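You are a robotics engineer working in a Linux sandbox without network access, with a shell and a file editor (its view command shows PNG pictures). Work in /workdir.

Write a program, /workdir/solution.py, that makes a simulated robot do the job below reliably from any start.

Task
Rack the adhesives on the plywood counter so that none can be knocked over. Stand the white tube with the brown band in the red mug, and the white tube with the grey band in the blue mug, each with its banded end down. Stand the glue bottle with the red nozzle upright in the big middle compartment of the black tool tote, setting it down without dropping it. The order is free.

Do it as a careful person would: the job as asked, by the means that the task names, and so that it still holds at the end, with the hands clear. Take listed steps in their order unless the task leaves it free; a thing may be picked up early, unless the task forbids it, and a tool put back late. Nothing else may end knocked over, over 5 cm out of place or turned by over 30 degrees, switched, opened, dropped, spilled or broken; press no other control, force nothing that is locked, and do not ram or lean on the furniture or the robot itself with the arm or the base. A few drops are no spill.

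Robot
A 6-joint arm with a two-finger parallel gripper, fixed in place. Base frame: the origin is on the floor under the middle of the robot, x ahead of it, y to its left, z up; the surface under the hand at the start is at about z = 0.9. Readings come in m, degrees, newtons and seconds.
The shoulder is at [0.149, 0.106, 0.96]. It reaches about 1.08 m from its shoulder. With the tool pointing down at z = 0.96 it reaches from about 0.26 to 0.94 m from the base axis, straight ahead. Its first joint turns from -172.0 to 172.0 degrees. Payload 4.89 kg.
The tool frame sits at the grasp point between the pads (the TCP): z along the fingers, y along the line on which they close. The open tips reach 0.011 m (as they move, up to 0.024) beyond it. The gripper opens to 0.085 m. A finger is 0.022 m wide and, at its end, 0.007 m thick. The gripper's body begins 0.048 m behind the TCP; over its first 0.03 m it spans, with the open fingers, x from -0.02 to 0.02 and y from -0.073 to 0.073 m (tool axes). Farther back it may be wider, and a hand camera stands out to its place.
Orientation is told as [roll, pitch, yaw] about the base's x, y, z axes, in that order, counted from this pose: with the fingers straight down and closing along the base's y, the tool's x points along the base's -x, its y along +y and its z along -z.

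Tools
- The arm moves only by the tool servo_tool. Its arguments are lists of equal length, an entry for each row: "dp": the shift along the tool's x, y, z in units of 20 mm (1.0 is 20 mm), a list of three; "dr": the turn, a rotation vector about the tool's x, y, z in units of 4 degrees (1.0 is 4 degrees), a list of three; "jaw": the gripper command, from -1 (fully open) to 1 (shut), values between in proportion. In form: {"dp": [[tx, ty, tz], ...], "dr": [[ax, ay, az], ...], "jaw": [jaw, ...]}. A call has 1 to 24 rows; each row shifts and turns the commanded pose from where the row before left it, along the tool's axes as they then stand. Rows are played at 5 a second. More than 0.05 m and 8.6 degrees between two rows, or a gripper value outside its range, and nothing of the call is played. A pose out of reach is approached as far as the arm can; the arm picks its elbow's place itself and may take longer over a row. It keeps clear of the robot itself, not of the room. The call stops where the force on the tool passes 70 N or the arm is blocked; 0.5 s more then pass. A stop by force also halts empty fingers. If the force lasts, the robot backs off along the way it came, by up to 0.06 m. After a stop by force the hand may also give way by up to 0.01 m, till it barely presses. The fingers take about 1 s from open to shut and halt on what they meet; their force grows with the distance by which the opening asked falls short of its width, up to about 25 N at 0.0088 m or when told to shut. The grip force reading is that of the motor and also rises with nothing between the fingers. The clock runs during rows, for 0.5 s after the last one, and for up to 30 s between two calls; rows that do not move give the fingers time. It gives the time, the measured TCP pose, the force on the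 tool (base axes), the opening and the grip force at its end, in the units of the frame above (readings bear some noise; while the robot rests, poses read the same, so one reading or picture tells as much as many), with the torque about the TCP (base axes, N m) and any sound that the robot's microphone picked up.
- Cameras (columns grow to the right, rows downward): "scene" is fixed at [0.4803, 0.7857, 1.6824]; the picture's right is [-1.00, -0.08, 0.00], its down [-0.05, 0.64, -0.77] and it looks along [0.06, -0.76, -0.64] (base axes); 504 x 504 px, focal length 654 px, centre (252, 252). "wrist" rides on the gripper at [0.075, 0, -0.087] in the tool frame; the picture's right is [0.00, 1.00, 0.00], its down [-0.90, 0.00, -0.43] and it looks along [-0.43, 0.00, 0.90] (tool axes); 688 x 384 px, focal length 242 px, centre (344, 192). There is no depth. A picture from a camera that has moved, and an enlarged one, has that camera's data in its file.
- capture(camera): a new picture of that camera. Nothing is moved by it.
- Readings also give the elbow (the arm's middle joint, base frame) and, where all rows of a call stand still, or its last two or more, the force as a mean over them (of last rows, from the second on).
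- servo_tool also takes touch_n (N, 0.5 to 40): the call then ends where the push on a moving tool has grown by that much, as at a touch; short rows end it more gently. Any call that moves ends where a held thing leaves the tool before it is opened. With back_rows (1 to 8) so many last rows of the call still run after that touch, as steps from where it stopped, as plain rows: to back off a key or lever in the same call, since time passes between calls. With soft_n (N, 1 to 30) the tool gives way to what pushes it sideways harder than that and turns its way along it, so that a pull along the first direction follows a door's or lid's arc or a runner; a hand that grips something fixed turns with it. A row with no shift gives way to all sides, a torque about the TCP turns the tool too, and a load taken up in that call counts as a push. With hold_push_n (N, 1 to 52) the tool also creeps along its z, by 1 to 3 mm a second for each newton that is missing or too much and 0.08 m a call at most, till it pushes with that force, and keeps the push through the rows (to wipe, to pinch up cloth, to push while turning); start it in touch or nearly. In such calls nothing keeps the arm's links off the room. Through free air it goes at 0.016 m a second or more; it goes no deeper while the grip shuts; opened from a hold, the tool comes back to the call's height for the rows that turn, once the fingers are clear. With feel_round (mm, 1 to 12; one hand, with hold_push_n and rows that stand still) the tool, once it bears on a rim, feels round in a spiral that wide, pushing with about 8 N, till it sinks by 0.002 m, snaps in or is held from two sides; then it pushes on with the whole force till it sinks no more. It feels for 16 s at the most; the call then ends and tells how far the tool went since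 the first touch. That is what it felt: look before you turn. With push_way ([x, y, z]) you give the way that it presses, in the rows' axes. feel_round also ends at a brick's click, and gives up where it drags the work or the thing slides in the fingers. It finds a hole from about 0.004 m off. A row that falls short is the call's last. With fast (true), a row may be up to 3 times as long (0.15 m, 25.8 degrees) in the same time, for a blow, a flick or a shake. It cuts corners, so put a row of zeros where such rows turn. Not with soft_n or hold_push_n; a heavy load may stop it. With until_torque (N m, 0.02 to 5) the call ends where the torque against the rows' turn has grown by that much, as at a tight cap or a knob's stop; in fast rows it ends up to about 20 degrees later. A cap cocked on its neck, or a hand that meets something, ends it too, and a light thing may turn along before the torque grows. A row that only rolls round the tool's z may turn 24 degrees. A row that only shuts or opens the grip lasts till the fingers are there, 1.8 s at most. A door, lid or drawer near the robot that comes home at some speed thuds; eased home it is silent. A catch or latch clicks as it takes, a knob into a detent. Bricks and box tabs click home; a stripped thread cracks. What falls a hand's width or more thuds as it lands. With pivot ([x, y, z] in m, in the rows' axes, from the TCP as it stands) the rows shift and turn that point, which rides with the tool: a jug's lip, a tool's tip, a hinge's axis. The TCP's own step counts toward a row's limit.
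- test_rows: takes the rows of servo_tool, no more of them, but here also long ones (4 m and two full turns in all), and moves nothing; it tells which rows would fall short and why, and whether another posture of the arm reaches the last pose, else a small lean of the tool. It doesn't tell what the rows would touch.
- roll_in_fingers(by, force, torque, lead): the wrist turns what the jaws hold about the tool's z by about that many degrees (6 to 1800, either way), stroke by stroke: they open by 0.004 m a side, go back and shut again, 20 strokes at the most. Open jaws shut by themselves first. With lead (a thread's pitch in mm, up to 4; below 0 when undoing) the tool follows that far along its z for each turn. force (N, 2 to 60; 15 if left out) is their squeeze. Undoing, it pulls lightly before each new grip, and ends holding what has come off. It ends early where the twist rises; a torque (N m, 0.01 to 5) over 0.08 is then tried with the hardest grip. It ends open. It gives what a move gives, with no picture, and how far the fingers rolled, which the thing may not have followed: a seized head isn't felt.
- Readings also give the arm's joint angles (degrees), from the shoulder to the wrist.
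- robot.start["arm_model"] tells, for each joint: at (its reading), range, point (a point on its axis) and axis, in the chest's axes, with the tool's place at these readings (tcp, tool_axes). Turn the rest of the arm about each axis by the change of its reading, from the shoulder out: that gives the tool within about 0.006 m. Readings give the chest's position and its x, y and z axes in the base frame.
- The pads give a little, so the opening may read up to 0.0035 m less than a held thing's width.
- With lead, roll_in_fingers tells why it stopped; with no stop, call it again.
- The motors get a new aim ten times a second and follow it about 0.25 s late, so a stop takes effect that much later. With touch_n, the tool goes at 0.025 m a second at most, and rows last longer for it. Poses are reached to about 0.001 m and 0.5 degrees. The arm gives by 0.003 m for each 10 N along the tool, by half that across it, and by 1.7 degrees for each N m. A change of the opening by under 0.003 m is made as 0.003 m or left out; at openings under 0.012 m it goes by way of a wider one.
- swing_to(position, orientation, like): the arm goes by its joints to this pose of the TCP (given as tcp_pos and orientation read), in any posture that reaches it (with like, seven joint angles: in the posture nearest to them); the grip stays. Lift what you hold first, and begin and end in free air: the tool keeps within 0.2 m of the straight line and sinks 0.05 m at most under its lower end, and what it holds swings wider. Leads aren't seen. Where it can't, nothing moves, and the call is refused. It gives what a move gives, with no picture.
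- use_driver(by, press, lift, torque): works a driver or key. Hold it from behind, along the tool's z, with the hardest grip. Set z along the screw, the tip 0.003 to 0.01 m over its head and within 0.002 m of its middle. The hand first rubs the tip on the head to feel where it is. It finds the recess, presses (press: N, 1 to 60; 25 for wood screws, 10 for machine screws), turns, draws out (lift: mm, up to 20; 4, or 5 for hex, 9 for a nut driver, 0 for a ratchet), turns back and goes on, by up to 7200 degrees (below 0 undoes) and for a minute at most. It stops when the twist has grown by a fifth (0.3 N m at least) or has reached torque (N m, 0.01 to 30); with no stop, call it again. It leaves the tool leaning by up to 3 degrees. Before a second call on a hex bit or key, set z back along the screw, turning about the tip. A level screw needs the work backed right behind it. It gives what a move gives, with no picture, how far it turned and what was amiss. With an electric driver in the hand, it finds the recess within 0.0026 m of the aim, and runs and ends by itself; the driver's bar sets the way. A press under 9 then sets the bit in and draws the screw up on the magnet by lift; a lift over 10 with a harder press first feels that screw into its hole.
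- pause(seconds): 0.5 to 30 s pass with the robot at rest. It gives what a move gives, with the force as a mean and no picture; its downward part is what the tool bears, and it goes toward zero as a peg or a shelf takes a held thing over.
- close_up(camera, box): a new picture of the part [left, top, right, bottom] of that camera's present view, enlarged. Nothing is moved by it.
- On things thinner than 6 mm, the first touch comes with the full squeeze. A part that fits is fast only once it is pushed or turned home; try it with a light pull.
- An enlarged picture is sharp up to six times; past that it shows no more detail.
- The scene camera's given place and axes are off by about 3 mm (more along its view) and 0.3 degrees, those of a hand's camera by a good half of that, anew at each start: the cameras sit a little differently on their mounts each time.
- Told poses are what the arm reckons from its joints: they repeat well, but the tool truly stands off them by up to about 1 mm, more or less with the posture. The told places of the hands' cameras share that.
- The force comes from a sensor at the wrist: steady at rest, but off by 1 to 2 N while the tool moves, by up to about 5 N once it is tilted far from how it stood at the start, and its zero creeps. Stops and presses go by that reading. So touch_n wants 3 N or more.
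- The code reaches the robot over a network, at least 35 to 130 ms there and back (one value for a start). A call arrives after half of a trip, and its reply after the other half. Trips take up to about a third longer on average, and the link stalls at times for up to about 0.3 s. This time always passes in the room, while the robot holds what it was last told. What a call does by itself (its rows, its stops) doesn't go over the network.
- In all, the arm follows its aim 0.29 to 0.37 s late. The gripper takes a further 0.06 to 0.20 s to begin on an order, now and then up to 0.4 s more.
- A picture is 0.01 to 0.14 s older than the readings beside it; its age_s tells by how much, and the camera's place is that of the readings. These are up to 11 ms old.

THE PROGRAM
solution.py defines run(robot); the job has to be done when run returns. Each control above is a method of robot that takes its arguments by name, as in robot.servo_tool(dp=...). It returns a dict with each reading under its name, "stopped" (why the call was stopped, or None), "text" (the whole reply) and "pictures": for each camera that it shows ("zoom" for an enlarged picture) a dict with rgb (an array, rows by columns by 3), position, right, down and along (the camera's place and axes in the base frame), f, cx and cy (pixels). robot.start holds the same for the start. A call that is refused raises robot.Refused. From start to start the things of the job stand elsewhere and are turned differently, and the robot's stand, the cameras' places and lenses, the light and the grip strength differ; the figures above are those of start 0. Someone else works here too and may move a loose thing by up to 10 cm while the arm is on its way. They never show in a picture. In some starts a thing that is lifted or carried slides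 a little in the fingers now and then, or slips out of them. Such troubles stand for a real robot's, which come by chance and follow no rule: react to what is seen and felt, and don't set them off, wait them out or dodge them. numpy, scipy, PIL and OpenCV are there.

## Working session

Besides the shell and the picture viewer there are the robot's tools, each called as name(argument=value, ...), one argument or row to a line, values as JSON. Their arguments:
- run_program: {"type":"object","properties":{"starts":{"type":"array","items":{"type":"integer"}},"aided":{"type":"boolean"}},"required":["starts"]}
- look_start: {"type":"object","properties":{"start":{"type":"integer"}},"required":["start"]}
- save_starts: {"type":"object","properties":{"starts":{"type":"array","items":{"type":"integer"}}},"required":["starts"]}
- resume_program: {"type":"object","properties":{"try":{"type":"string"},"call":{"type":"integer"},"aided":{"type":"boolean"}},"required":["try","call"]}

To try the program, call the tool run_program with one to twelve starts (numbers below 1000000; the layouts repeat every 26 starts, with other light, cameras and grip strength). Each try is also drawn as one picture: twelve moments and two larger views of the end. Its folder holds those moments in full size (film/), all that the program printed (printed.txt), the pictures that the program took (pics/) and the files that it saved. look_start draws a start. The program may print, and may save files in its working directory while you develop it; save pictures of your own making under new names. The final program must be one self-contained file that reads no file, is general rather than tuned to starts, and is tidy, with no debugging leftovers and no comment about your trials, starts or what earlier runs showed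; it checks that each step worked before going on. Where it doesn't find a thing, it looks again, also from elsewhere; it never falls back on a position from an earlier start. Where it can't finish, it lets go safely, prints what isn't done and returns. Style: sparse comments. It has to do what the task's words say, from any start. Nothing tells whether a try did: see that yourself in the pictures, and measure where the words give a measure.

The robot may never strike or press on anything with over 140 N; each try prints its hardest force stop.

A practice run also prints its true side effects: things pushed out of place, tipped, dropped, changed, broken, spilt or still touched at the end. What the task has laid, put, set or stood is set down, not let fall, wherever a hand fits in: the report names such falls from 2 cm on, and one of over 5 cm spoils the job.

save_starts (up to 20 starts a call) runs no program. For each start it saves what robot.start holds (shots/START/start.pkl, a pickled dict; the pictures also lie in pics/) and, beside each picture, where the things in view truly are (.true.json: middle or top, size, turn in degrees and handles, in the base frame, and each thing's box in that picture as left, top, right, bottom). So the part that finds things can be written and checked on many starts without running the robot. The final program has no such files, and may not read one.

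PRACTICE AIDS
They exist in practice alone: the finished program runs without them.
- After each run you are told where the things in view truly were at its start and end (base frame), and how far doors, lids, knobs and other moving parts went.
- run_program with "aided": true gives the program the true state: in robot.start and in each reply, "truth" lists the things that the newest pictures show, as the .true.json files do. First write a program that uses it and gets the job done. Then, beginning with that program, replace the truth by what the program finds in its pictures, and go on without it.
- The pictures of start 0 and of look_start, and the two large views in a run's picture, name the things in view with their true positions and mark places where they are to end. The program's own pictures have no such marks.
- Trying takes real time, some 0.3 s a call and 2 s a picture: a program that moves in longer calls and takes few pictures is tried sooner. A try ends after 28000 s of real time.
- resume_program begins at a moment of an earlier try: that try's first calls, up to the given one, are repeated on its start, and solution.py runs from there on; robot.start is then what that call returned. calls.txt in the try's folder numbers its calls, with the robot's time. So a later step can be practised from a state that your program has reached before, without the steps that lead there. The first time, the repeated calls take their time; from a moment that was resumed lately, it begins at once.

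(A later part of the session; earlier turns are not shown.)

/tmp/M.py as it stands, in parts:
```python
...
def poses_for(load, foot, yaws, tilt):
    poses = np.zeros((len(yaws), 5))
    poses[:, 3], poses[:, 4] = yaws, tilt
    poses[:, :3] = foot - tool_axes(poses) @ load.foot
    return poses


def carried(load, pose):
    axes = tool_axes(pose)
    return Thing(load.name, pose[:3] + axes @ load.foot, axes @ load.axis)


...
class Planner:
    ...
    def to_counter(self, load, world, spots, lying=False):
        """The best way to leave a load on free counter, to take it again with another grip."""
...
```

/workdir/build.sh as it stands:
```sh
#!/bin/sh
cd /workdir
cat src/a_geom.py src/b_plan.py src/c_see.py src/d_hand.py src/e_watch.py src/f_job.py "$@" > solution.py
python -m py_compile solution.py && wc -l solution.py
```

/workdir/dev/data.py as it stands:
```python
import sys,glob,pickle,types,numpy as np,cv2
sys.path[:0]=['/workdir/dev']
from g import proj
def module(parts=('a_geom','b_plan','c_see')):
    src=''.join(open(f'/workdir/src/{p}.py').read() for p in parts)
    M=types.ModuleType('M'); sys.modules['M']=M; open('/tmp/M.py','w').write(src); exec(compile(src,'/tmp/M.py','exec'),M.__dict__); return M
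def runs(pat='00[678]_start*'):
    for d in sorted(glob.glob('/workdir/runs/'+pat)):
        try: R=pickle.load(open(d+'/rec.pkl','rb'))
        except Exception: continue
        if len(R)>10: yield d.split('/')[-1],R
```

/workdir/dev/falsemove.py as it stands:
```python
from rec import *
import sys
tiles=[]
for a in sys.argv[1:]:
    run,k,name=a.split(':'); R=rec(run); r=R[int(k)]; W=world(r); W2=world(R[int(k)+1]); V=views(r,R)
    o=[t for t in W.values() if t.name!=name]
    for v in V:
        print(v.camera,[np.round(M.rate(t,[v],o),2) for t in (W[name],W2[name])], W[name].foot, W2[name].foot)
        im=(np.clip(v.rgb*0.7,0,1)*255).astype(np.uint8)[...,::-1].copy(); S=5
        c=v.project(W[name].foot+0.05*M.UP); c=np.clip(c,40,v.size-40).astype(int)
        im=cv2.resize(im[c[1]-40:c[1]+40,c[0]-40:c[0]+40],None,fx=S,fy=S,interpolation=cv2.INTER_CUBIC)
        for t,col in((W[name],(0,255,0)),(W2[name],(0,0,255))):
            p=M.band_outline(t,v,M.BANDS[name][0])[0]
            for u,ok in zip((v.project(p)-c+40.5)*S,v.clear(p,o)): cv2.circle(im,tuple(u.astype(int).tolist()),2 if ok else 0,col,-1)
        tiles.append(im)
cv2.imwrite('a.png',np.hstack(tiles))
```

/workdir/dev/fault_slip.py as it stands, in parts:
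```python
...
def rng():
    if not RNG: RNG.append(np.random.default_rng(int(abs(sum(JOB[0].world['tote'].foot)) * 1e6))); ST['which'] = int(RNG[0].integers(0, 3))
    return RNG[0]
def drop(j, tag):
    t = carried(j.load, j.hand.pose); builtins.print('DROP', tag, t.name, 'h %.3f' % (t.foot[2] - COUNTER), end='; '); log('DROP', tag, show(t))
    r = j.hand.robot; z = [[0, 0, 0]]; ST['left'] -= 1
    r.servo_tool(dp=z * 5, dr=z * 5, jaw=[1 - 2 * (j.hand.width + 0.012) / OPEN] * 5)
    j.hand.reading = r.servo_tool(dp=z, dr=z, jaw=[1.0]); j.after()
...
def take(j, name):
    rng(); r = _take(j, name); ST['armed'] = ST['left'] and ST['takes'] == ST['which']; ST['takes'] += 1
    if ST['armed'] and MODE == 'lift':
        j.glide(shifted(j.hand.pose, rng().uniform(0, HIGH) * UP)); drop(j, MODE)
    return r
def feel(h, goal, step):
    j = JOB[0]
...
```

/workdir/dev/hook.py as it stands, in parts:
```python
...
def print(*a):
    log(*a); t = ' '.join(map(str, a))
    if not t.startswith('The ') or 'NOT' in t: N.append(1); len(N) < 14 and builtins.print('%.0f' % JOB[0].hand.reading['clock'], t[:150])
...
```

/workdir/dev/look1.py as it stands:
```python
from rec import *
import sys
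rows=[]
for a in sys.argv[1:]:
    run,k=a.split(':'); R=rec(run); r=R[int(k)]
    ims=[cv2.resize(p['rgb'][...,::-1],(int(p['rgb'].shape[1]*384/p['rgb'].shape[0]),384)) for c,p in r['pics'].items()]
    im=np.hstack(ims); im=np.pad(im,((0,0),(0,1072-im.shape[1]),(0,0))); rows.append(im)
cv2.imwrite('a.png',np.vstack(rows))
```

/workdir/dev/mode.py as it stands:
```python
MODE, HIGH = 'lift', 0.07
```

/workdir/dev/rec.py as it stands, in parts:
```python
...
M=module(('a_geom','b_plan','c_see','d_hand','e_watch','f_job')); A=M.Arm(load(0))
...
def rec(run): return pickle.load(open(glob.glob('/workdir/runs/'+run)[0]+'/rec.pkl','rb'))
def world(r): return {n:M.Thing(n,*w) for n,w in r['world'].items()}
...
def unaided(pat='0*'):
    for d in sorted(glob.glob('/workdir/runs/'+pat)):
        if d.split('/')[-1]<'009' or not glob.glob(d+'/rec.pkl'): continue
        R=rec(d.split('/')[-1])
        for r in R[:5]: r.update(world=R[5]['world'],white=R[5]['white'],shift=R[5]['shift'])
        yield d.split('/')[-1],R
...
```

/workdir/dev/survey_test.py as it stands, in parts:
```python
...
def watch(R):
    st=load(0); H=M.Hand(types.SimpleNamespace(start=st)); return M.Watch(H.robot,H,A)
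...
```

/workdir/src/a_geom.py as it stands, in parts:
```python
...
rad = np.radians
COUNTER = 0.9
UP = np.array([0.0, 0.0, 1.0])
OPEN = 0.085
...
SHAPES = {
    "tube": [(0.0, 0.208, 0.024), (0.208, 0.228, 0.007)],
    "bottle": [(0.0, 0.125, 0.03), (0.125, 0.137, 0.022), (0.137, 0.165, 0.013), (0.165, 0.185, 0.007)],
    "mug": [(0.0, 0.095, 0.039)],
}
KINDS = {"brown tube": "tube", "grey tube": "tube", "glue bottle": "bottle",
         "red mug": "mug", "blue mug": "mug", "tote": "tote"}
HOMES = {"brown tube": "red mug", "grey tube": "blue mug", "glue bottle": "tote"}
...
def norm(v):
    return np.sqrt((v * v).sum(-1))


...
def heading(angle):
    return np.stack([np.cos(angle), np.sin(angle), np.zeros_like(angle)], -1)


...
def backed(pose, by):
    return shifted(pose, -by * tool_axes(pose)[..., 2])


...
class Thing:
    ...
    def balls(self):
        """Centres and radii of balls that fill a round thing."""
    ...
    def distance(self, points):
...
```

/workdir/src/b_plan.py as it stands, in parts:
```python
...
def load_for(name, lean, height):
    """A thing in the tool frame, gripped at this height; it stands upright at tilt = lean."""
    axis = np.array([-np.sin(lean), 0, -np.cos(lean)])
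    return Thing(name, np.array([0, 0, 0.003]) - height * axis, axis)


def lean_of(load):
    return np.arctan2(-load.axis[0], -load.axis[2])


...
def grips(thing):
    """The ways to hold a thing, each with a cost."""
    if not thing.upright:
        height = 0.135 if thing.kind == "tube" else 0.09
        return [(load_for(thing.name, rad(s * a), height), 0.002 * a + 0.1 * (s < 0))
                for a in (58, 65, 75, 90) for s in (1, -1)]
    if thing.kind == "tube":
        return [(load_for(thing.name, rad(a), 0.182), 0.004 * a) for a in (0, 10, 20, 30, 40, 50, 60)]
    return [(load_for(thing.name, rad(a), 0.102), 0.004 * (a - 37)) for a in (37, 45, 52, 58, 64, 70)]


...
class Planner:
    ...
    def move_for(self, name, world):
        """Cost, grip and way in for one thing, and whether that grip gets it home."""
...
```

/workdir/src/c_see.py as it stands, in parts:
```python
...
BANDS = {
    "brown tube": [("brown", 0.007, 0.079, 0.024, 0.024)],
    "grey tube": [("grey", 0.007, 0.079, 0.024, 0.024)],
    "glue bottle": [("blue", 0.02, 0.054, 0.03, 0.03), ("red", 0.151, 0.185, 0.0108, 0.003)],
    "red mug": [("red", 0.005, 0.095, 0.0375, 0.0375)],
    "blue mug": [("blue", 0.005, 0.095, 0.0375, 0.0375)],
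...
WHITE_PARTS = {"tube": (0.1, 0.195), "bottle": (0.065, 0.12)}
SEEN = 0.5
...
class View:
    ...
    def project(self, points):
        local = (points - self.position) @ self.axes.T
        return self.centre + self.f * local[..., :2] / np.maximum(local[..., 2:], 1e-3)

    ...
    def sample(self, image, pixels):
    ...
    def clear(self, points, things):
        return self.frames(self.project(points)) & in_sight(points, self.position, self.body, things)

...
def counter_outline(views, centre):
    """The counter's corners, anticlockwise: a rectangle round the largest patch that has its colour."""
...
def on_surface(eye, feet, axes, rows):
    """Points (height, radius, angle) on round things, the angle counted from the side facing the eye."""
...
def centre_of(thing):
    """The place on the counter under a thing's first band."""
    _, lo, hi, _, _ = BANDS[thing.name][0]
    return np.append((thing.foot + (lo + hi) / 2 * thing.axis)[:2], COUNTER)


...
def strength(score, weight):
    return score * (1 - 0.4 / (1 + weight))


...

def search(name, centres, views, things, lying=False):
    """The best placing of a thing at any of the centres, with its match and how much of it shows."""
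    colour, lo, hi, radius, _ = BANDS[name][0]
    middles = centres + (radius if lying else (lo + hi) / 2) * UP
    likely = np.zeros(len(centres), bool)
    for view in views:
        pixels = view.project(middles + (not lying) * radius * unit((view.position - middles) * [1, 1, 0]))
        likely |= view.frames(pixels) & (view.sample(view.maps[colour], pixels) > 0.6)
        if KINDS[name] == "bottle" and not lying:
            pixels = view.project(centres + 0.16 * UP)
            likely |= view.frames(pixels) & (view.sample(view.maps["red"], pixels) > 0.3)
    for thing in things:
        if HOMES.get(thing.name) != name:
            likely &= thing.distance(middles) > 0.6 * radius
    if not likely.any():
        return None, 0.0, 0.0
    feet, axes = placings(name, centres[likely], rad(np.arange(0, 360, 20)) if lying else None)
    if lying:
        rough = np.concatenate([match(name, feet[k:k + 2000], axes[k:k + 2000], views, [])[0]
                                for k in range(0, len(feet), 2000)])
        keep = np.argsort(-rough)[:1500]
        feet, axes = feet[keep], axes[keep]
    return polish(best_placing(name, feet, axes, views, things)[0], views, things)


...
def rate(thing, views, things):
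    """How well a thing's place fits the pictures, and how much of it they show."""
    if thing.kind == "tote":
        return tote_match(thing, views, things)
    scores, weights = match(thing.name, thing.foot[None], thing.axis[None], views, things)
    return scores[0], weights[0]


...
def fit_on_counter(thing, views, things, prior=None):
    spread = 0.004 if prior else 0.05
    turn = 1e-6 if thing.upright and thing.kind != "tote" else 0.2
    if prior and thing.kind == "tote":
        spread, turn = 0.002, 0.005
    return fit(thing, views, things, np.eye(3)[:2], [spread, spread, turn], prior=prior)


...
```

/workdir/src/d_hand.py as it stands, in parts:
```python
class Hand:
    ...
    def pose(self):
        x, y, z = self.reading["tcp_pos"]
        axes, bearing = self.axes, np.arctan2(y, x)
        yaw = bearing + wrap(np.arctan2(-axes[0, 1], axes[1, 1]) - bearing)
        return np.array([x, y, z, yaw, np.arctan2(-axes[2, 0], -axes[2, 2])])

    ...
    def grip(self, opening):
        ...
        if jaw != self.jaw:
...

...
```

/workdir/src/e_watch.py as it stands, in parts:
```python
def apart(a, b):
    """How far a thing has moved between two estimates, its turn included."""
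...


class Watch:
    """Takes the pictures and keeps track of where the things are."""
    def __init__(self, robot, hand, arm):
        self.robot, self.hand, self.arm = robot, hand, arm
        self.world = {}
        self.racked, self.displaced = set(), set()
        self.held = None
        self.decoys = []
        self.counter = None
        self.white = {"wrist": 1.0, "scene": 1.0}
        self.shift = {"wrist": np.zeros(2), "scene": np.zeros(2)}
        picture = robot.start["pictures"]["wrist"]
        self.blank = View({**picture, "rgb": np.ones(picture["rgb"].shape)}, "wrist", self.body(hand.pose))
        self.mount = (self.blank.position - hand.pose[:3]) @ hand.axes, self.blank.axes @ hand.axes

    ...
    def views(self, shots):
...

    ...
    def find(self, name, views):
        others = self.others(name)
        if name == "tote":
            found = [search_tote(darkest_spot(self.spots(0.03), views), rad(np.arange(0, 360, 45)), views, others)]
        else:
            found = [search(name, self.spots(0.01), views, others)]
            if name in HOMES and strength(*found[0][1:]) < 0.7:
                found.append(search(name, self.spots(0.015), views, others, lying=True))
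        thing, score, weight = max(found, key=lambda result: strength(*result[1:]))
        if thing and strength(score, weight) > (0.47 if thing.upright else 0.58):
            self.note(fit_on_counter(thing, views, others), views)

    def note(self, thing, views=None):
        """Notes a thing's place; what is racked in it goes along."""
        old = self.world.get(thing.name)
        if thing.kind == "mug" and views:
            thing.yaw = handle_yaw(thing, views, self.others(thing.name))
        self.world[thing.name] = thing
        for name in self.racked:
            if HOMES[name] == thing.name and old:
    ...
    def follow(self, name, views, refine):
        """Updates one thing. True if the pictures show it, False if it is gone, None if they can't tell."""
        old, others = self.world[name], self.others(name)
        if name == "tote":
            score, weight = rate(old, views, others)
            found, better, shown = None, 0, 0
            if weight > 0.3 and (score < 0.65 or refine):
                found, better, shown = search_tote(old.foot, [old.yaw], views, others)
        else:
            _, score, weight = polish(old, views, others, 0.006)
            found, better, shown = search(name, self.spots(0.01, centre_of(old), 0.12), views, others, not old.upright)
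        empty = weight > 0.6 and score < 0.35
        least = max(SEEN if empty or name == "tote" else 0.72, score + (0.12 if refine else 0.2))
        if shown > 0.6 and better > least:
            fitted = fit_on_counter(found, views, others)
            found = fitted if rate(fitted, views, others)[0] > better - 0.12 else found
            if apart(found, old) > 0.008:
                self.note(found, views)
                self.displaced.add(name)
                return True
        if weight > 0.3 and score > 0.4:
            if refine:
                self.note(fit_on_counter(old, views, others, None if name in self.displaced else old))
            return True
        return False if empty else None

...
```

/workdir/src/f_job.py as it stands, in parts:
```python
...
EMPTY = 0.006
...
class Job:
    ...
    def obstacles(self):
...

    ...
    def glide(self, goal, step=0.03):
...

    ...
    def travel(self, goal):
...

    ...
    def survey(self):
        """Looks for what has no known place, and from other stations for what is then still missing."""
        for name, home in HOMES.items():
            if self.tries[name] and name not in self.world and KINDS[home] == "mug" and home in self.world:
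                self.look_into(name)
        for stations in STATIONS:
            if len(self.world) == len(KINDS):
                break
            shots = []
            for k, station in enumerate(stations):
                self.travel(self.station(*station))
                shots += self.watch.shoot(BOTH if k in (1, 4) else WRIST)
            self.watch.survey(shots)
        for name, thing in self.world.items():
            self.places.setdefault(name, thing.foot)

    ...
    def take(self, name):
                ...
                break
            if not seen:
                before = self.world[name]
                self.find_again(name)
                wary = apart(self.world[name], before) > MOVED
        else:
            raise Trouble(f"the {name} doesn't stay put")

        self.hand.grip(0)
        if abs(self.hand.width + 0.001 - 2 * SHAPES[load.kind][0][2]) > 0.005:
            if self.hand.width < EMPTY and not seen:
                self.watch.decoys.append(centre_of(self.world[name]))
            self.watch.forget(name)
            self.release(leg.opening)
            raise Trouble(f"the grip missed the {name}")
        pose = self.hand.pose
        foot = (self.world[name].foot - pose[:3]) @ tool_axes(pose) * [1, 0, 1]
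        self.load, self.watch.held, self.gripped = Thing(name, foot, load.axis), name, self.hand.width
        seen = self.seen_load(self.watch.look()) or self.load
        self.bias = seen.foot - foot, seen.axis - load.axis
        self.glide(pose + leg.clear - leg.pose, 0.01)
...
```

View /workdir/runs/015_start8/film.png

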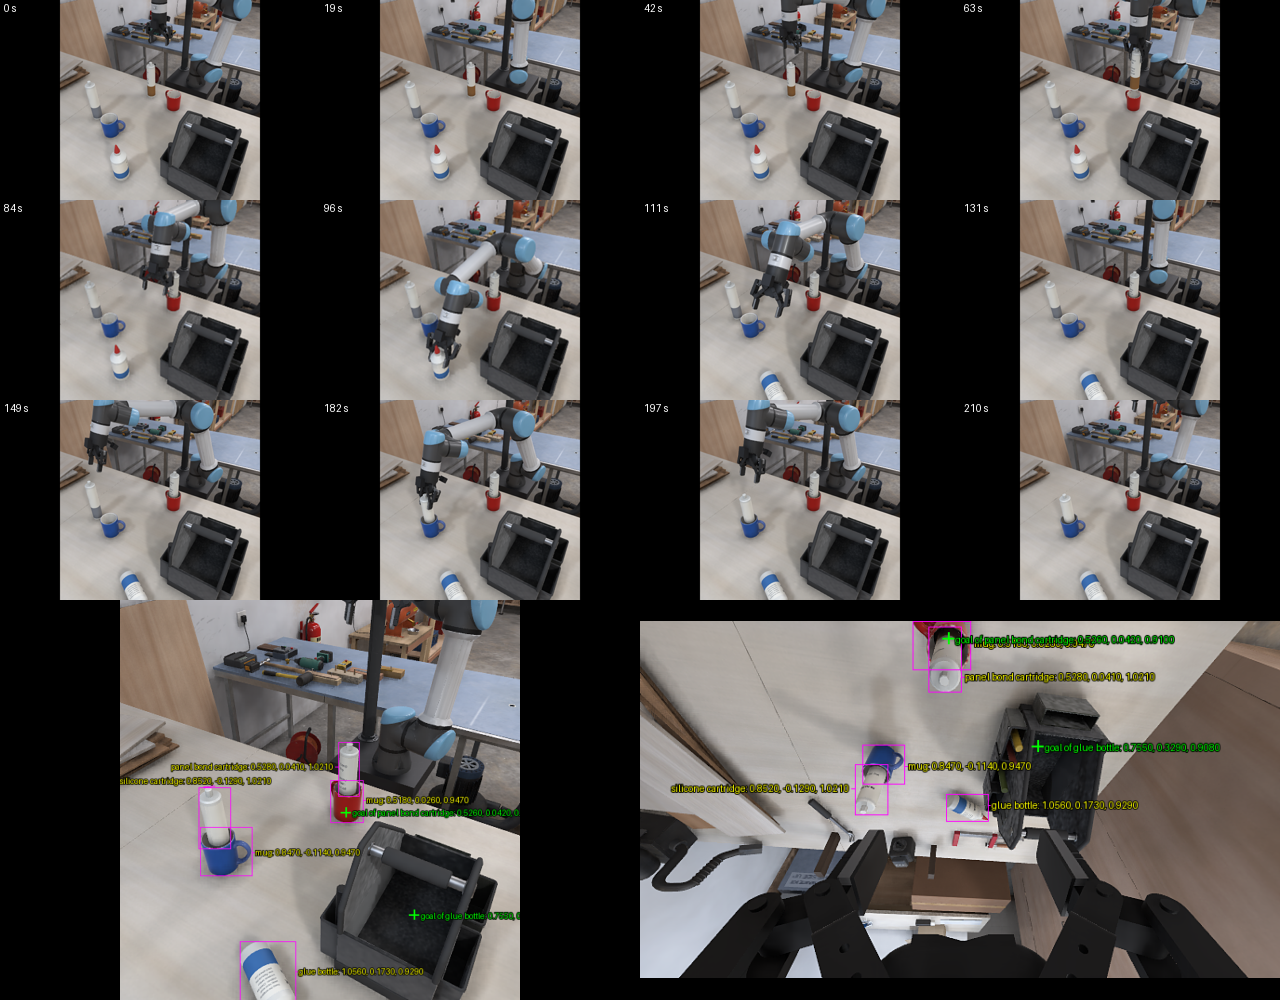

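```bash
cd /workdir; python - <<'EOF'
def sub(path, old, new, count=1):
    s = open(path).read()
    assert s.count(old) >= 1, (path, old)
    open(path, 'w').write(s.replace(old, new, count))
sub('src/b_plan.py', """        height = 0.135 if thing.kind == "tube" else 0.09
        return [(load_for(thing.name, rad(s * a), height), 0.002 * a + 0.1 * (s < 0))
                for a in (58, 65, 75, 90) for s in (1, -1)]
""", """        ways = [(a, 0.135) for a in (58, 65, 75)] + [(a, 0.11) for a in (90, 105, 122)]
        if thing.kind == "bottle":
            ways = [(45, 0.102), (58, 0.09), (75, 0.09), (90, 0.07), (105, 0.06), (122, 0.05), (135, 0.035)]
        return [(load_for(thing.name, rad(s * a), height), 0.004 * a + 0.1 * (s < 0))
                for a, height in ways for s in (1, -1)]
""")
EOF
cat > dev/lying_test.py <<'EOF'
from rec import *
import collections
P=M.Planner(A); rng=np.random.default_rng(0); C=collections.defaultdict(list)
for name,R in unaided('01[03]*'):
    W=world(R[5])
    if len(W)<6: continue
    for n in M.HOMES:
        for k in range(4):
            ax=M.heading(rng.uniform(0,6.28)); r=M.SHAPES[M.KINDS[n]][0][2]
            t=M.Thing(n,W[n].foot+r*M.UP+ax*rng.uniform(-.02,.04),ax)
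            if min((o.distance(t.balls()[0])-t.balls()[1]).min() for o in W.values() if o.name!=n)<0: continue
            c,l,leg,d=P.move_for(n,{**W,n:t})
            C[t.kind].append((c<50,d and c<50,round(abs(np.degrees(M.lean_of(l)))) if c<50 else 0,M.norm(t.foot[:2]+.09*ax[:2]-A.base[:2])))
for k,v in C.items():
    v=np.array(v); print(k,len(v),v[:,:2].mean(0),collections.Counter(v[:,2].tolist()),np.sort(v[v[:,0]==0,3]).round(2))
EOF
cd dev; time python lying_test.py
```

```text
tube 161 [0.851 0.677] Counter({58.0: 74, 0.0: 24, 75.0: 21, 90.0: 18, 65.0: 14, 105.0: 5, 122.0: 5}) [0.11 0.13 0.19 0.19 0.21 0.22 0.23 0.25 0.3  0.38 0.4  0.4  0.4  0.47 0.47 0.47 0.65 0.74 0.75 0.95 0.97 0.99 1.01 1.03]
bottle 74 [0.568 0.122] Counter({0.0: 32, 45.0: 9, 90.0: 8, 75.0: 7, 58.0: 6, 105.0: 6, 135.0: 5, 122.0: 1}) [0.83 0.86 0.9  0.9  0.9  0.92 0.92 0.92 0.92 0.93 0.97 0.98 0.99 1.   1.01 1.01 1.03 1.05 1.05 1.05 1.06 1.06 1.06 1.06 1.07 1.1  1.14 1.14 1.15 1.18 1.19 1.19]
real	1m39.977s
user	1m38.284s
sys	0m1.396s
```

```bash
cd /workdir; python - <<'EOF'
s=open('dev/fault_slip.py').read()
s=s.replace("""    return r
def feel""","""    if ST['armed'] and MODE == 'topple':
        spots = j.watch.spots(0.04, np.array([0.62, -0.05, COUNTER]), 0.2)
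        room = np.min([o.distance(spots + 0.03 * UP) for o in j.obstacles()], 0)
        leg = j.planner.to_counter(j.load, j.world, spots[np.argsort(-room)[:2]])
        j.travel(leg.clear)
        p = poses_for(j.load, carried(j.load, leg.pose).foot + 0.025 * UP, [leg.pose[3] + rng().uniform(-.8, .8)], leg.pose[4] + rad(-24 if leg.pose[4] > .5 or rng().random() < .5 else 24))[0]
        j.glide(p); drop(j, MODE)
    return r
def feel""")
s=s.replace("jaw=[1 - 2 * (j.hand.width + 0.012) / OPEN] * 5)","jaw=[-1.0] * 5)\n    r.pause(seconds=1.0)\n    if tag != 'lift': j.hand.jaw = -1.0; j.hand.glide(backed(j.hand.pose, 0.06)); j.hand.jaw = 1.0")
open('dev/fault_slip.py','w').write(s)
EOF
printf "MODE, HIGH = 'topple', 0.07\n" > dev/mode.py; ./build.sh dev/hook.py dev/fault_slip.py dev/mode.py
```

```text
1595 solution.py
```

run_program(
  starts=[12,13,14,15,16,17],
  aided=true,
)

```text
start 12: the program ran to its end; ended at 329 s after 223 calls; force stops 0; side effects: tube brown on the floor; picture: runs/016_start12/film.png
truly, at the start (base frame, m): panel bond cartridge middle [0.526, -0.111, 1.014], turned 22.0 degrees; mug middle [0.624, 0.131, 0.947], turned 1.0 degrees; silicone cartridge middle [0.63, -0.28, 1.014], turned -78.0 degrees; mug middle [0.778, -0.066, 0.947], turned -4.0 degrees; glue bottle middle [0.947, -0.216, 0.992], turned 100.0 degrees
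truly, at the end (base frame, m): mug middle [0.624, 0.131, 0.947], turned 1.0 degrees; silicone cartridge middle [0.76, -0.066, 1.021], turned -58.0 degrees; mug middle [0.778, -0.066, 0.947], turned -4.0 degrees; glue bottle middle [0.706, 0.375, 1.0], turned 104.0 degrees
DROP topple brown tube h 0.025; 65 Starting over: the brown tube slipped.
328 The brown tube is NOT in the red mug.

start 13: the program ran to its end; ended at 241 s after 163 calls; force stops 0; side effects: tube brown on the floor; tube brown was dropped, not set down; picture: runs/016_start13/film.png
truly, at the start (base frame, m): panel bond cartridge middle [0.154, -0.498, 1.014], turned -166.0 degrees; mug middle [0.528, -0.253, 0.947], turned 150.0 degrees; silicone cartridge middle [0.251, -0.339, 1.014], turned 27.0 degrees; mug middle [0.707, -0.501, 0.947], turned 6.0 degrees; glue bottle middle [0.753, -0.733, 0.992], turned -42.0 degrees; tool tote top [0.802, -0.125, 0.908], turned -45.0 degrees; nut driver middle [0.671, -0.149, 0.983], turned -45.0 degrees; nut driver middle [0.699, -0.178, 0.987], turned -45.0 degrees; nut driver middle [0.756, -0.234, 0.991], turned -45.0 degrees
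truly, at the end (base frame, m): mug middle [0.528, -0.253, 0.947], turned 150.0 degrees; silicone cartridge middle [0.688, -0.501, 1.021], turned 80.0 degrees; mug middle [0.707, -0.501, 0.947], turned 6.0 degrees; glue bottle middle [0.766, -0.092, 1.0], turned -41.0 degrees
DROP topple brown tube h 0.025; 183 Starting over: the brown tube slipped.
241 The brown tube is NOT in the red mug.

start 14: the program ran to its end; ended at 373 s after 247 calls; force stops 0; side effects: none; picture: runs/016_start14/film.png
truly, at the start (base frame, m): panel bond cartridge middle [0.665, -0.167, 1.014], turned 157.0 degrees; mug middle [0.577, 0.19, 0.947], turned -176.0 degrees; silicone cartridge middle [0.524, -0.05, 1.014], turned 60.0 degrees; mug middle [0.827, 0.24, 0.947], turned 80.0 degrees; glue bottle middle [1.007, -0.041, 0.992], turned 0.0 degrees; tool tote top [0.655, 0.479, 0.908], turned 0.0 degrees; nut driver middle [0.58, 0.369, 0.983], turned 0.0 degrees; nut driver middle [0.62, 0.369, 0.987], turned 0.0 degrees; nut driver middle [0.7, 0.369, 0.991], turned 0.0 degrees; tool tote middle [0.675, 0.479, 1.042], turned 0.0 degrees; nut driver middle [0.795, 0.369, 0.995], turned 0.0 degrees
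truly, at the end (base frame, m): panel bond cartridge middle [0.595, 0.191, 1.021], turned -168.0 degrees; mug middle [0.577, 0.19, 0.947], turned -176.0 degrees; silicone cartridge middle [0.823, 0.224, 1.021], turned 12.0 degrees; mug middle [0.827, 0.24, 0.947], turned 80.0 degrees; glue bottle middle [0.607, 0.478, 1.0], turned 3.0 degrees; tool tote top [0.655, 0.479, 0.908], turned 0.0 degrees
DROP topple grey tube h 0.024; 111 Starting over: the grey tube slipped.
246 Starting over: the grip missed the grey tube.
318 set aside grey tube

start 15: the program ran to its end; ended at 280 s after 186 calls; force stops 0; side effects: none; picture: runs/016_start15/film.png
truly, at the start (base frame, m): panel bond cartridge middle [0.478, -0.109, 1.014], turned -55.0 degrees; mug middle [0.422, 0.062, 0.947], turned 132.0 degrees; silicone cartridge middle [0.503, -0.262, 1.014], turned 58.0 degrees; mug middle [0.642, -0.005, 0.947], turned -5.0 degrees; glue bottle middle [0.977, -0.001, 0.992], turned 39.0 degrees; tool tote top [0.705, 0.379, 0.908], turned 0.0 degrees; nut driver middle [0.63, 0.269, 0.983], turned 0.0 degrees; nut driver middle [0.67, 0.269, 0.987], turned 0.0 degrees; nut driver middle [0.75, 0.269, 0.991], turned 0.0 degrees; tool tote middle [0.725, 0.379, 1.042], turned 0.0 degrees
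truly, at the end (base frame, m): panel bond cartridge middle [0.436, 0.049, 1.021], turned -10.0 degrees; mug middle [0.422, 0.062, 0.947], turned 132.0 degrees; silicone cartridge middle [0.626, -0.004, 1.021], turned 88.0 degrees; mug middle [0.642, -0.005, 0.947], turned -5.0 degrees; glue bottle middle [0.654, 0.376, 1.0], turned 40.0 degrees; tool tote top [0.705, 0.379, 0.908], turned 0.0 degrees
DROP topple brown tube h 0.023; 67 Starting over: the brown tube slipped.
246 lookout red mug

start 16: the program ran to its end; ended at 275 s after 183 calls; force stops 0; side effects: none; picture: runs/016_start16/film.png
truly, at the start (base frame, m): panel bond cartridge middle [0.613, -0.527, 1.014], turned -145.0 degrees; mug middle [0.54, 0.025, 0.947], turned 22.0 degrees; silicone cartridge middle [0.561, -0.215, 1.014], turned 7.0 degrees; mug middle [0.963, -0.067, 0.947], turned -35.0 degrees; glue bottle middle [1.035, -0.205, 0.992], turned -30.0 degrees; nut driver middle [0.73, 0.119, 0.983], turned 0.0 degrees; nut driver middle [0.77, 0.119, 0.987], turned 0.0 degrees; nut driver middle [0.85, 0.119, 0.991], turned 0.0 degrees; tool tote middle [0.825, 0.229, 1.042], turned 0.0 degrees
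truly, at the end (base frame, m): panel bond cartridge middle [0.523, 0.016, 1.021], turned -100.0 degrees; mug middle [0.54, 0.025, 0.947], turned 22.0 degrees; silicone cartridge middle [0.945, -0.058, 1.021], turned 26.0 degrees; mug middle [0.963, -0.067, 0.947], turned -35.0 degrees; glue bottle middle [0.758, 0.226, 1.0], turned -43.0 degrees
52 lookout blue mug
DROP topple glue bottle h 0.025; 121 Starting over: the glue bottle slipped.
MOVED red mug 0.050; 244 lookout red mug
MOVED red mug 0.049;

start 17: the program ran to its end; ended at 481 s after 335 calls; force stops 0; side effects: none; picture: runs/016_start17/film.png
truly, at the start (base frame, m): panel bond cartridge middle [0.573, -0.28, 1.014], turned 92.0 degrees; mug middle [0.378, 0.159, 0.947], turned -126.0 degrees; silicone cartridge middle [0.439, -0.223, 1.014], turned 84.0 degrees; mug middle [0.856, -0.044, 0.947], turned -176.0 degrees; glue bottle middle [0.806, 0.136, 0.992], turned 12.0 degrees
truly, at the end (base frame, m): panel bond cartridge middle [0.772, -0.373, 0.924], turned 31.0 degrees; mug middle [0.378, 0.159, 0.947], turned -126.0 degrees; silicone cartridge middle [0.873, -0.043, 1.021], turned 112.0 degrees; mug middle [0.856, -0.044, 0.947], turned -176.0 degrees; glue bottle middle [0.609, 0.426, 1.0], turned 2.0 degrees
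DROP topple brown tube h 0.024; 64 Starting over: the brown tube slipped.
120 Starting over: the grip missed the brown tube.
177 Starting over: the grip missed the brown tube.
233 Starting over: the grip missed the brown tube.
291 Starting over: the grip missed the brown tube.
347 Starting over: the grip missed the brown tube.
481 The brown tube is NOT in the red mug.
```

```bash
cd /workdir; grep -v "survey [trbg]" runs/016_start17/log.txt | awk '$1>60 && $1<180' | cut -c1-170; echo; grep -v "survey [trb]" runs/016_start14/log.txt | grep -v "survey glue" | awk '$1>228 && $1<320' | grep -v shot | cut -c1-170; grep -B3 "MOVED red" runs/016_start16/log.txt
```

```text
  61.5     stop [ 0.7331 -0.3103  1.0989] [-56.8 -21.5] 0.0848 [-0.1, -0.8, -0.5] the arm fell short
  63.6 Starting over: the brown tube slipped.
  68.9   grip (0.085,) 0.0851 0.0
  68.9   shot 11 ['wrist', 'scene'] [ 0.7331 -0.3103  1.0989] [-56.8 -21.5]
  76.6   shot 12 ['wrist', 'scene'] [0.3886 0.1702 1.2206] [27.3 -0. ]
  79.9   shot 13 ['wrist'] [0.4248 0.2095 1.4201] [29.9 -0. ]
  82.7   shot 14 ['wrist', 'scene'] [0.5061 0.0618 1.4194] [ 8.1 21.8]
  86.9   shot 15 ['wrist'] [ 0.4157 -0.0625  1.4196] [-10.4  -7.9]
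  90.0   shot 16 ['wrist'] [ 0.4494 -0.2243  1.4203] [-30.   21.9]
  94.7   shot 17 ['wrist', 'scene'] [ 0.3429 -0.3372  1.4007] [-50.   -0.1]
 103.4   shot 18 ['wrist', 'scene'] [ 0.5533 -0.3317  1.2935] [-36.8   5.3]
 106.1   shot 19 ['wrist', 'scene'] [ 0.6511 -0.329   1.2441] [-31.    7.8]
 108.7   grip (0.085,) 0.0851 0.1
 108.7   shot 20 ['wrist', 'scene'] [ 0.7304 -0.3273  1.2032] [-25.8  10.1]
 108.7     follow True 0.0020 brown tube [ 0.748  -0.3362  0.9   ]
 111.5   shot 21 ['wrist'] [ 0.7392 -0.3319  1.14  ] [-26.3  10.2]
 111.5     follow True 0.0014 brown tube [ 0.7467 -0.3365  0.9   ]
 113.5   shot 22 ['wrist'] [ 0.7459 -0.3358  1.0845] [-26.3  10.2]
 113.5     follow True 0.0007 brown tube [ 0.7461 -0.3362  0.9   ]
 115.8   grip (0,) 0.0 33.3
 117.9   grip (0.085,) 0.0851 0.1
 120.5   grip (0.085,) 0.0851 0.1
 120.5 Starting over: the grip missed the brown tube.
 122.6   shot 23 ['wrist', 'scene'] [ 0.7274 -0.3275  1.2026] [-26.1  10. ]
 131.7   shot 24 ['wrist', 'scene'] [0.3875 0.1699 1.2199] [27.2 -0. ]
 137.0   shot 25 ['wrist'] [0.4231 0.2104 1.4198] [30.1  0.2]
 139.8   shot 26 ['wrist', 'scene'] [0.5062 0.0627 1.42  ] [ 8.  21.8]
 142.7   shot 27 ['wrist'] [ 0.4156 -0.0626  1.4201] [-9.9 -7.6]
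 146.5   shot 28 ['wrist'] [ 0.4504 -0.2252  1.4193] [-30.  22.]
 149.3   shot 29 ['wrist', 'scene'] [ 0.3429 -0.3366  1.4002] [-49.8   0.2]
 159.8   shot 30 ['wrist', 'scene'] [ 0.5522 -0.3313  1.2933] [-37.    5.7]
 162.6   shot 31 ['wrist', 'scene'] [ 0.65   -0.3282  1.2439] [-30.9   7.9]
 165.3   grip (0.085,) 0.0851 0.1
 165.3   shot 32 ['wrist', 'scene'] [ 0.7302 -0.3274  1.2033] [-26.2  10. ]
 165.3     follow True 0.0016 brown tube [ 0.7483 -0.3368  0.9   ]
 167.9   shot 33 ['wrist'] [ 0.7392 -0.3324  1.1393] [-25.8  10. ]
 167.9     follow True 0.0010 brown tube [ 0.7474 -0.3372  0.9   ]
 170.0   shot 34 ['wrist'] [ 0.7473 -0.3368  1.0842] [-26.2   9.9]
 170.0     follow True 0.0004 brown tube [ 0.7474 -0.3376  0.9   ]
 172.2   grip (0,) 0.0 32.7
 174.3   grip (0.085,) 0.0851 0.0
 176.8   grip (0.085,) 0.0851 0.0
 176.8 Starting over: the grip missed the brown tube.
 178.8   shot 35 ['wrist', 'scene'] [ 0.7291 -0.3273  1.2025] [-26.3   9.9]

 234.4   grip (0.085,) 0.0851 0.1
 234.4     follow True 0.0007 grey tube [ 0.3699 -0.22    0.924 ] lying -19
 237.3     follow True 0.0007 grey tube [ 0.3705 -0.2197  0.924 ] lying -18
 239.5     follow True 0.0007 grey tube [ 0.3708 -0.2195  0.924 ] lying -19
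 241.6   grip (0,) 0.0 30.6
 243.7   grip (0.085,) 0.0851 0.0
 246.4   grip (0.085,) 0.0851 0.0
 246.4 Starting over: the grip missed the grey tube.
 272.1   survey grey tube [ 0.4511 -0.2481  0.924 ] lying 161
 290.3   grip (0.085,) 0.0851 0.0
 290.3     follow True 0.0023 grey tube [ 0.4526 -0.2473  0.924 ] lying 161
 293.0     follow True 0.0004 grey tube [ 0.453  -0.2472  0.924 ] lying 161
 295.1     follow True 0.0013 grey tube [ 0.4538 -0.2468  0.924 ] lying 162
 297.7   grip (0,) 0.0467 41.8
 297.7     seen_load (array([-0.3213, -0.    , -3.2852]), -1.5)
 299.8 took grey tube False lean -90
 309.3     seen_load (array([-0.4555,  0.    , -3.0606]), -1.1)
 313.9     stop [0.6    0.0146 1.0133] [-58.4 -90. ] 0.0467 [-0.6, 2.3, -5.0] stopped in row 9: the force on the tool changed by as much as was asked; the commanded pose 
 313.9   lower True dz 0.0025 gap 0.0598 [0.6    0.0146 1.0133] [-58.4 -90. ]
 315.4   grip (0.085,) 0.0851 0.0
 318.2   grip (0.085,) 0.0851 0.1
 318.2 set aside grey tube
 239.6     seen_load (array([-0.3868, -0.    , -4.1367]), 0.1)
 244.1   shot 47 ['wrist', 'scene'] [0.5216 0.0156 1.2171] [ 2.1 10. ]
 244.1     seen_load (array([-0.4175, -0.    , -4.9373]), 0.1)
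 244.1 MOVED red mug [ 0.4748 -0.0015  0.9   ] yaw 0.0
 244.1 lookout red mug
 249.3   shot 48 ['wrist', 'scene'] [0.475  0.1183 1.2398] [ 0.  10.2]
 249.3     seen_load (array([-0.4461, -0.    , -4.1937]), 0.2)
 249.3 MOVED red mug [0.5206 0.0162 0.9   ] yaw 20.0
```

View /workdir/runs/016_start17/film.png

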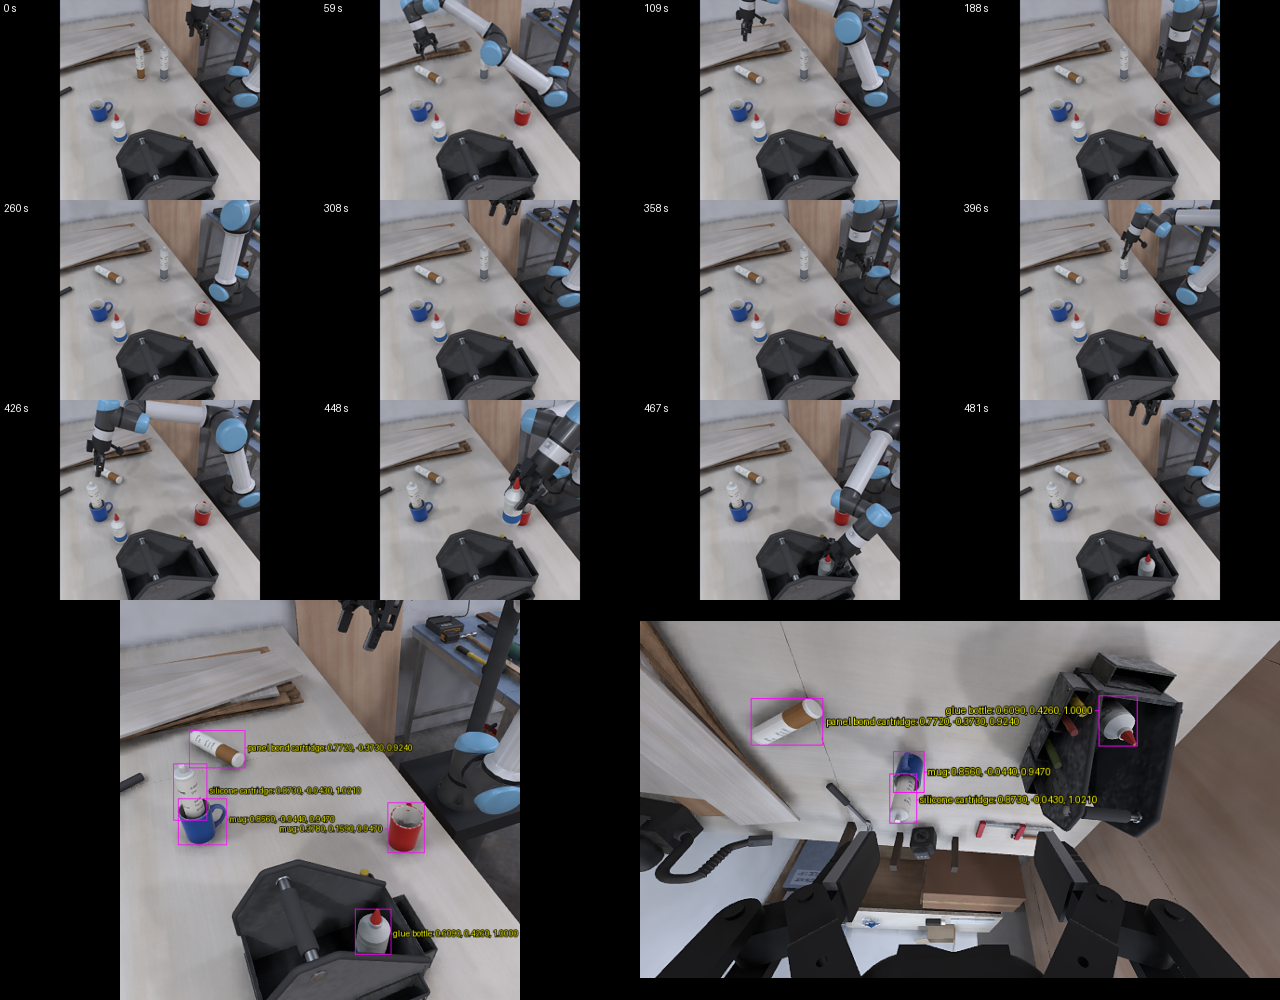

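```bash
cd /workdir/dev; python falsemove.py "016_start16:47:red mug"; cp a.png b.png; python look1.py 016_start16:47; python -c "
import cv2,numpy as np
a=cv2.imread('a.png');b=cv2.imread('b.png');b=np.pad(b,((0,0),(0,a.shape[1]-b.shape[1]),(0,0)));cv2.imwrite('a.png',np.vstack([a,b]))"; grep -n "survey" ../runs/016_start1[4-7]/log.txt | grep -E "lying|17.*brown"
```

```text
wrist [array([0.47, 1.  ]), array([0., 0.])] [0.522 0.016 0.9  ] [ 0.475 -0.001  0.9  ]
scene [array([0.8, 0.4]), array([0.79, 0.73])] [0.522 0.016 0.9  ] [ 0.475 -0.001  0.9  ]
../runs/016_start14/log.txt:68: 143.0   survey grey tube [ 0.3697 -0.2203  0.924 ] lying -18
../runs/016_start14/log.txt:122: 272.1   survey grey tube [ 0.4511 -0.2481  0.924 ] lying 161
../runs/016_start15/log.txt:40:  98.5   survey brown tube [ 0.7434 -0.2465  0.924 ] lying 174
../runs/016_start17/log.txt:11:  17.4   survey brown tube [ 0.5742 -0.2838  0.9   ]
../runs/016_start17/log.txt:41:  94.7   survey brown tube [ 0.75   -0.3362  0.9   ]
../runs/016_start17/log.txt:67: 149.3   survey brown tube [ 0.7497 -0.3361  0.9   ]
../runs/016_start17/log.txt:93: 204.1   survey brown tube [ 0.7503 -0.3365  0.9   ]
../runs/016_start17/log.txt:119: 260.3   survey brown tube [ 0.7506 -0.3371  0.9   ]
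../runs/016_start17/log.txt:145: 318.9   survey brown tube [ 0.75   -0.3366  0.9   ]
../runs/016_start17/log.txt:171: 376.4   survey brown tube [ 0.7506 -0.337   0.9   ]
```

View /workdir/dev/a.png

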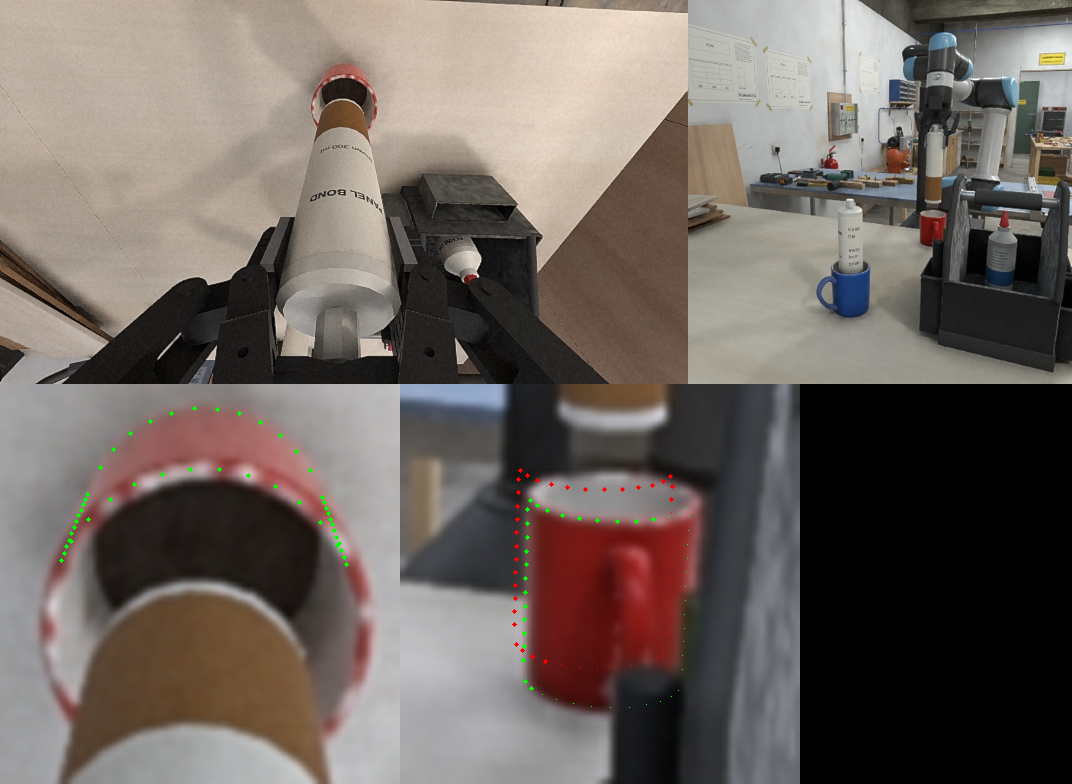

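```bash
cd /workdir; python - <<'EOF'
def sub(path, old, new, count=1):
    s = open(path).read()
    assert s.count(old) >= 1, (path, old)
    open(path, 'w').write(s.replace(old, new, count))
p='src/c_see.py'
sub(p, '''def search(name, centres, views, things, lying=False):''', '''def flipped(thing):
    """A lying thing turned end for end about its first band."""
    _, lo, hi, _, _ = BANDS[thing.name][0]
    return Thing(thing.name, thing.foot + (lo + hi) * thing.axis, -thing.axis)


def shading(thing, views, things):
    """How much the light varies across a thing's white part; on bare counter it doesn't."""
    radius = SHAPES[thing.kind][0][2] + 0.004
    rows = [(h, radius, a) for h in np.linspace(*WHITE_PARTS[thing.kind], 8) for a in rad(np.arange(-90, 91, 15))]
    spreads = []
    for view in views:
        points = on_surface(view.position, thing.foot, thing.axis, rows).reshape(8, -1, 3)
        light = view.sample(view.rgb, view.project(points)).mean(-1)
        spreads += list(light[view.clear(points, things).all(-1)].std(-1))
    return np.percentile(spreads, 35) if spreads else 0.0


def search(name, centres, views, things, lying=False):''')
p='src/e_watch.py'
sub(p, '''            found = [search(name, self.spots(0.01), views, others)]
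            if name in HOMES and strength(*found[0][1:]) < 0.7:
                found.append(search(name, self.spots(0.015), views, others, lying=True))
        thing, score, weight = max(found, key=lambda result: strength(*result[1:]))
        if thing and strength(score, weight) > (0.47 if thing.upright else 0.58):
            self.note(fit_on_counter(thing, views, others), views)
''', '''            found = [search(name, self.spots(0.01), views, others)]
            if name in self.handled or name in HOMES and strength(*found[0][1:]) < 0.6:
                found.append(search(name, self.spots(0.015), views, others, lying=True))
        for thing, score, weight in sorted(found, key=lambda result: -strength(*result[1:])):
            if not thing or strength(score, weight) < (0.47 if thing.upright else 0.58):
                continue
            ways = [thing]
            if thing.kind == "tube" and not thing.upright:
                ways = sorted([thing, flipped(thing)], key=lambda way: -shading(way, views, others))
            for way in ways:
                if all(wrong.name != name or apart(way, wrong) > 0.04 for wrong in self.wrong):
                    self.note(fit_on_counter(way, views, others), views)
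                    return
''')
sub(p, "        self.racked, self.displaced = set(), set()\n", "        self.racked, self.displaced, self.handled = set(), set(), set()\n")
sub(p, "        self.decoys = []\n", "        self.decoys, self.wrong = [], []\n")
sub(p, """        least = max(SEEN if empty or name == "tote" else 0.72, score + (0.12 if refine else 0.2))
        if shown > 0.6 and better > least:
            fitted = fit_on_counter(found, views, others)
            found = fitted if rate(fitted, views, others)[0] > better - 0.12 else found
            if apart(found, old) > 0.008:
""", """        margin = 0.12 if refine else 0.2
        if shown > 0.6 and better > max(SEEN if empty or name == "tote" else 0.72, score + margin):
            fitted = fit_on_counter(found, views, others)
            found = fitted if rate(fitted, views, others)[0] > better - 0.12 else found
            gain = max(rate(found, [view], others)[0] - rate(old, [view], others)[0] for view in views)
            if gain > margin and apart(found, old) > 0.008:
""")
p='src/f_job.py'
sub(p, """            if self.hand.width < EMPTY and not seen:
                self.watch.decoys.append(centre_of(self.world[name]))
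""", """            if self.hand.width < EMPTY and seen:
                self.watch.wrong.append(self.world[name])
            elif self.hand.width < EMPTY:
                self.watch.decoys.append(centre_of(self.world[name]))
""")
sub(p, "        self.hand.grip(0)\n", "        self.hand.grip(0)\n        self.watch.handled.add(name)\n")
sub(p, "            if self.tries[name] and name not in self.world and", "            if name in self.watch.handled - self.world.keys() and")
EOF
cat > dev/lying_see.py <<'EOF'
from rec import *
import re
for run,n in (('016_start14','grey tube'),('016_start15','brown tube'),('016_start17','brown tube'),('016_start16','glue bottle'),('015_start8','glue bottle'),('015_start7','grey tube'),('015_start9','grey tube'),('016_start12','brown tube'),('016_start13','brown tube')):
    R=rec(run); ks=[k for k,r in enumerate(R) if k>5 and n not in r['world'] and r['pose'][2]>1.39 ][:5]
    V=[v for k in ks for v in views(R[k],R)]; W=world(R[ks[0]]); o=list(W.values())
    w=M.Watch.__new__(M.Watch); w.arm=A; w.decoys=[]; w.counter=M.counter_outline([v for v in V if v.camera=='wrist'],np.array([.65,-.05,.9]))
    u=M.search(n,w.spots(.01),V,o); l=M.search(n,w.spots(.015),V,o,True)
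    print(run,'up %.2f'%M.strength(*u[1:]),u[0] and u[0].foot[:2],'lying %.2f'%M.strength(*l[1:]),l[0] and (l[0].foot[:2],round(np.degrees(np.arctan2(l[0].axis[1],l[0].axis[0])))),l[0] and np.round([M.shading(t,V,o) for t in (u[0] or l[0],l[0],M.flipped(l[0]))],3))
EOF
cd dev; time python lying_see.py
```

```text
016_start14 up 0.39 [ 1.217 -0.01 ] lying 0.77 (array([ 0.376, -0.221]), -20) [0.026 0.01  0.201]
016_start15 up 0.67 [ 0.719 -0.246] lying 0.93 (array([ 0.744, -0.247]), 176) [0.014 0.226 0.018]
016_start17 up 0.71 [ 0.747 -0.333] lying 0.93 (array([ 0.759, -0.355]), 124) [0.046 0.017 0.187]
016_start16 up 0.92 [ 0.7   -0.257] lying 0.33 (array([ 0.926, -0.057]), 172) [0.083 0.063 0.056]
015_start8 up 0.21 [1.06  0.153] lying 0.70 (array([1.01 , 0.093]), 68) [0.062 0.205 0.064]
015_start7 up 0.93 [ 0.74 -0.34] lying 0.78 (array([ 0.757, -0.364]), 128) [0.065 0.015 0.068]
015_start9 up 0.91 [0.747 0.   ] lying 0.64 (array([ 0.753, -0.042]), 100) [0.064 0.016 0.027]
016_start12 up 0.38 [ 0.8   -0.617] lying 0.40 (array([ 0.581, -0.645]), 128) [0.014 0.01  0.105]
016_start13 up 0.39 [ 0.123 -0.863] lying 0.40 (array([ 0.194, -0.828]), -128) [0.012 0.017 0.01 ]
real	0m44.699s
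user	0m43.197s
sys	0m2.670s
```

```bash
cd /workdir; sed -i "s/    if tag != 'lift': j.hand.jaw/    if tag == 'topple': j.hand.jaw/; s/jaw=\[-1.0\] \* 5)/jaw=[-1.0 if tag == 'topple' else 1 - 2 * (j.hand.width + 0.014) \/ OPEN] * 5)/" dev/fault_slip.py; printf "MODE, HIGH = 'lower', 0.07\n" > dev/mode.py; ./build.sh dev/hook.py dev/fault_slip.py dev/mode.py
```

```text
1624 solution.py
```

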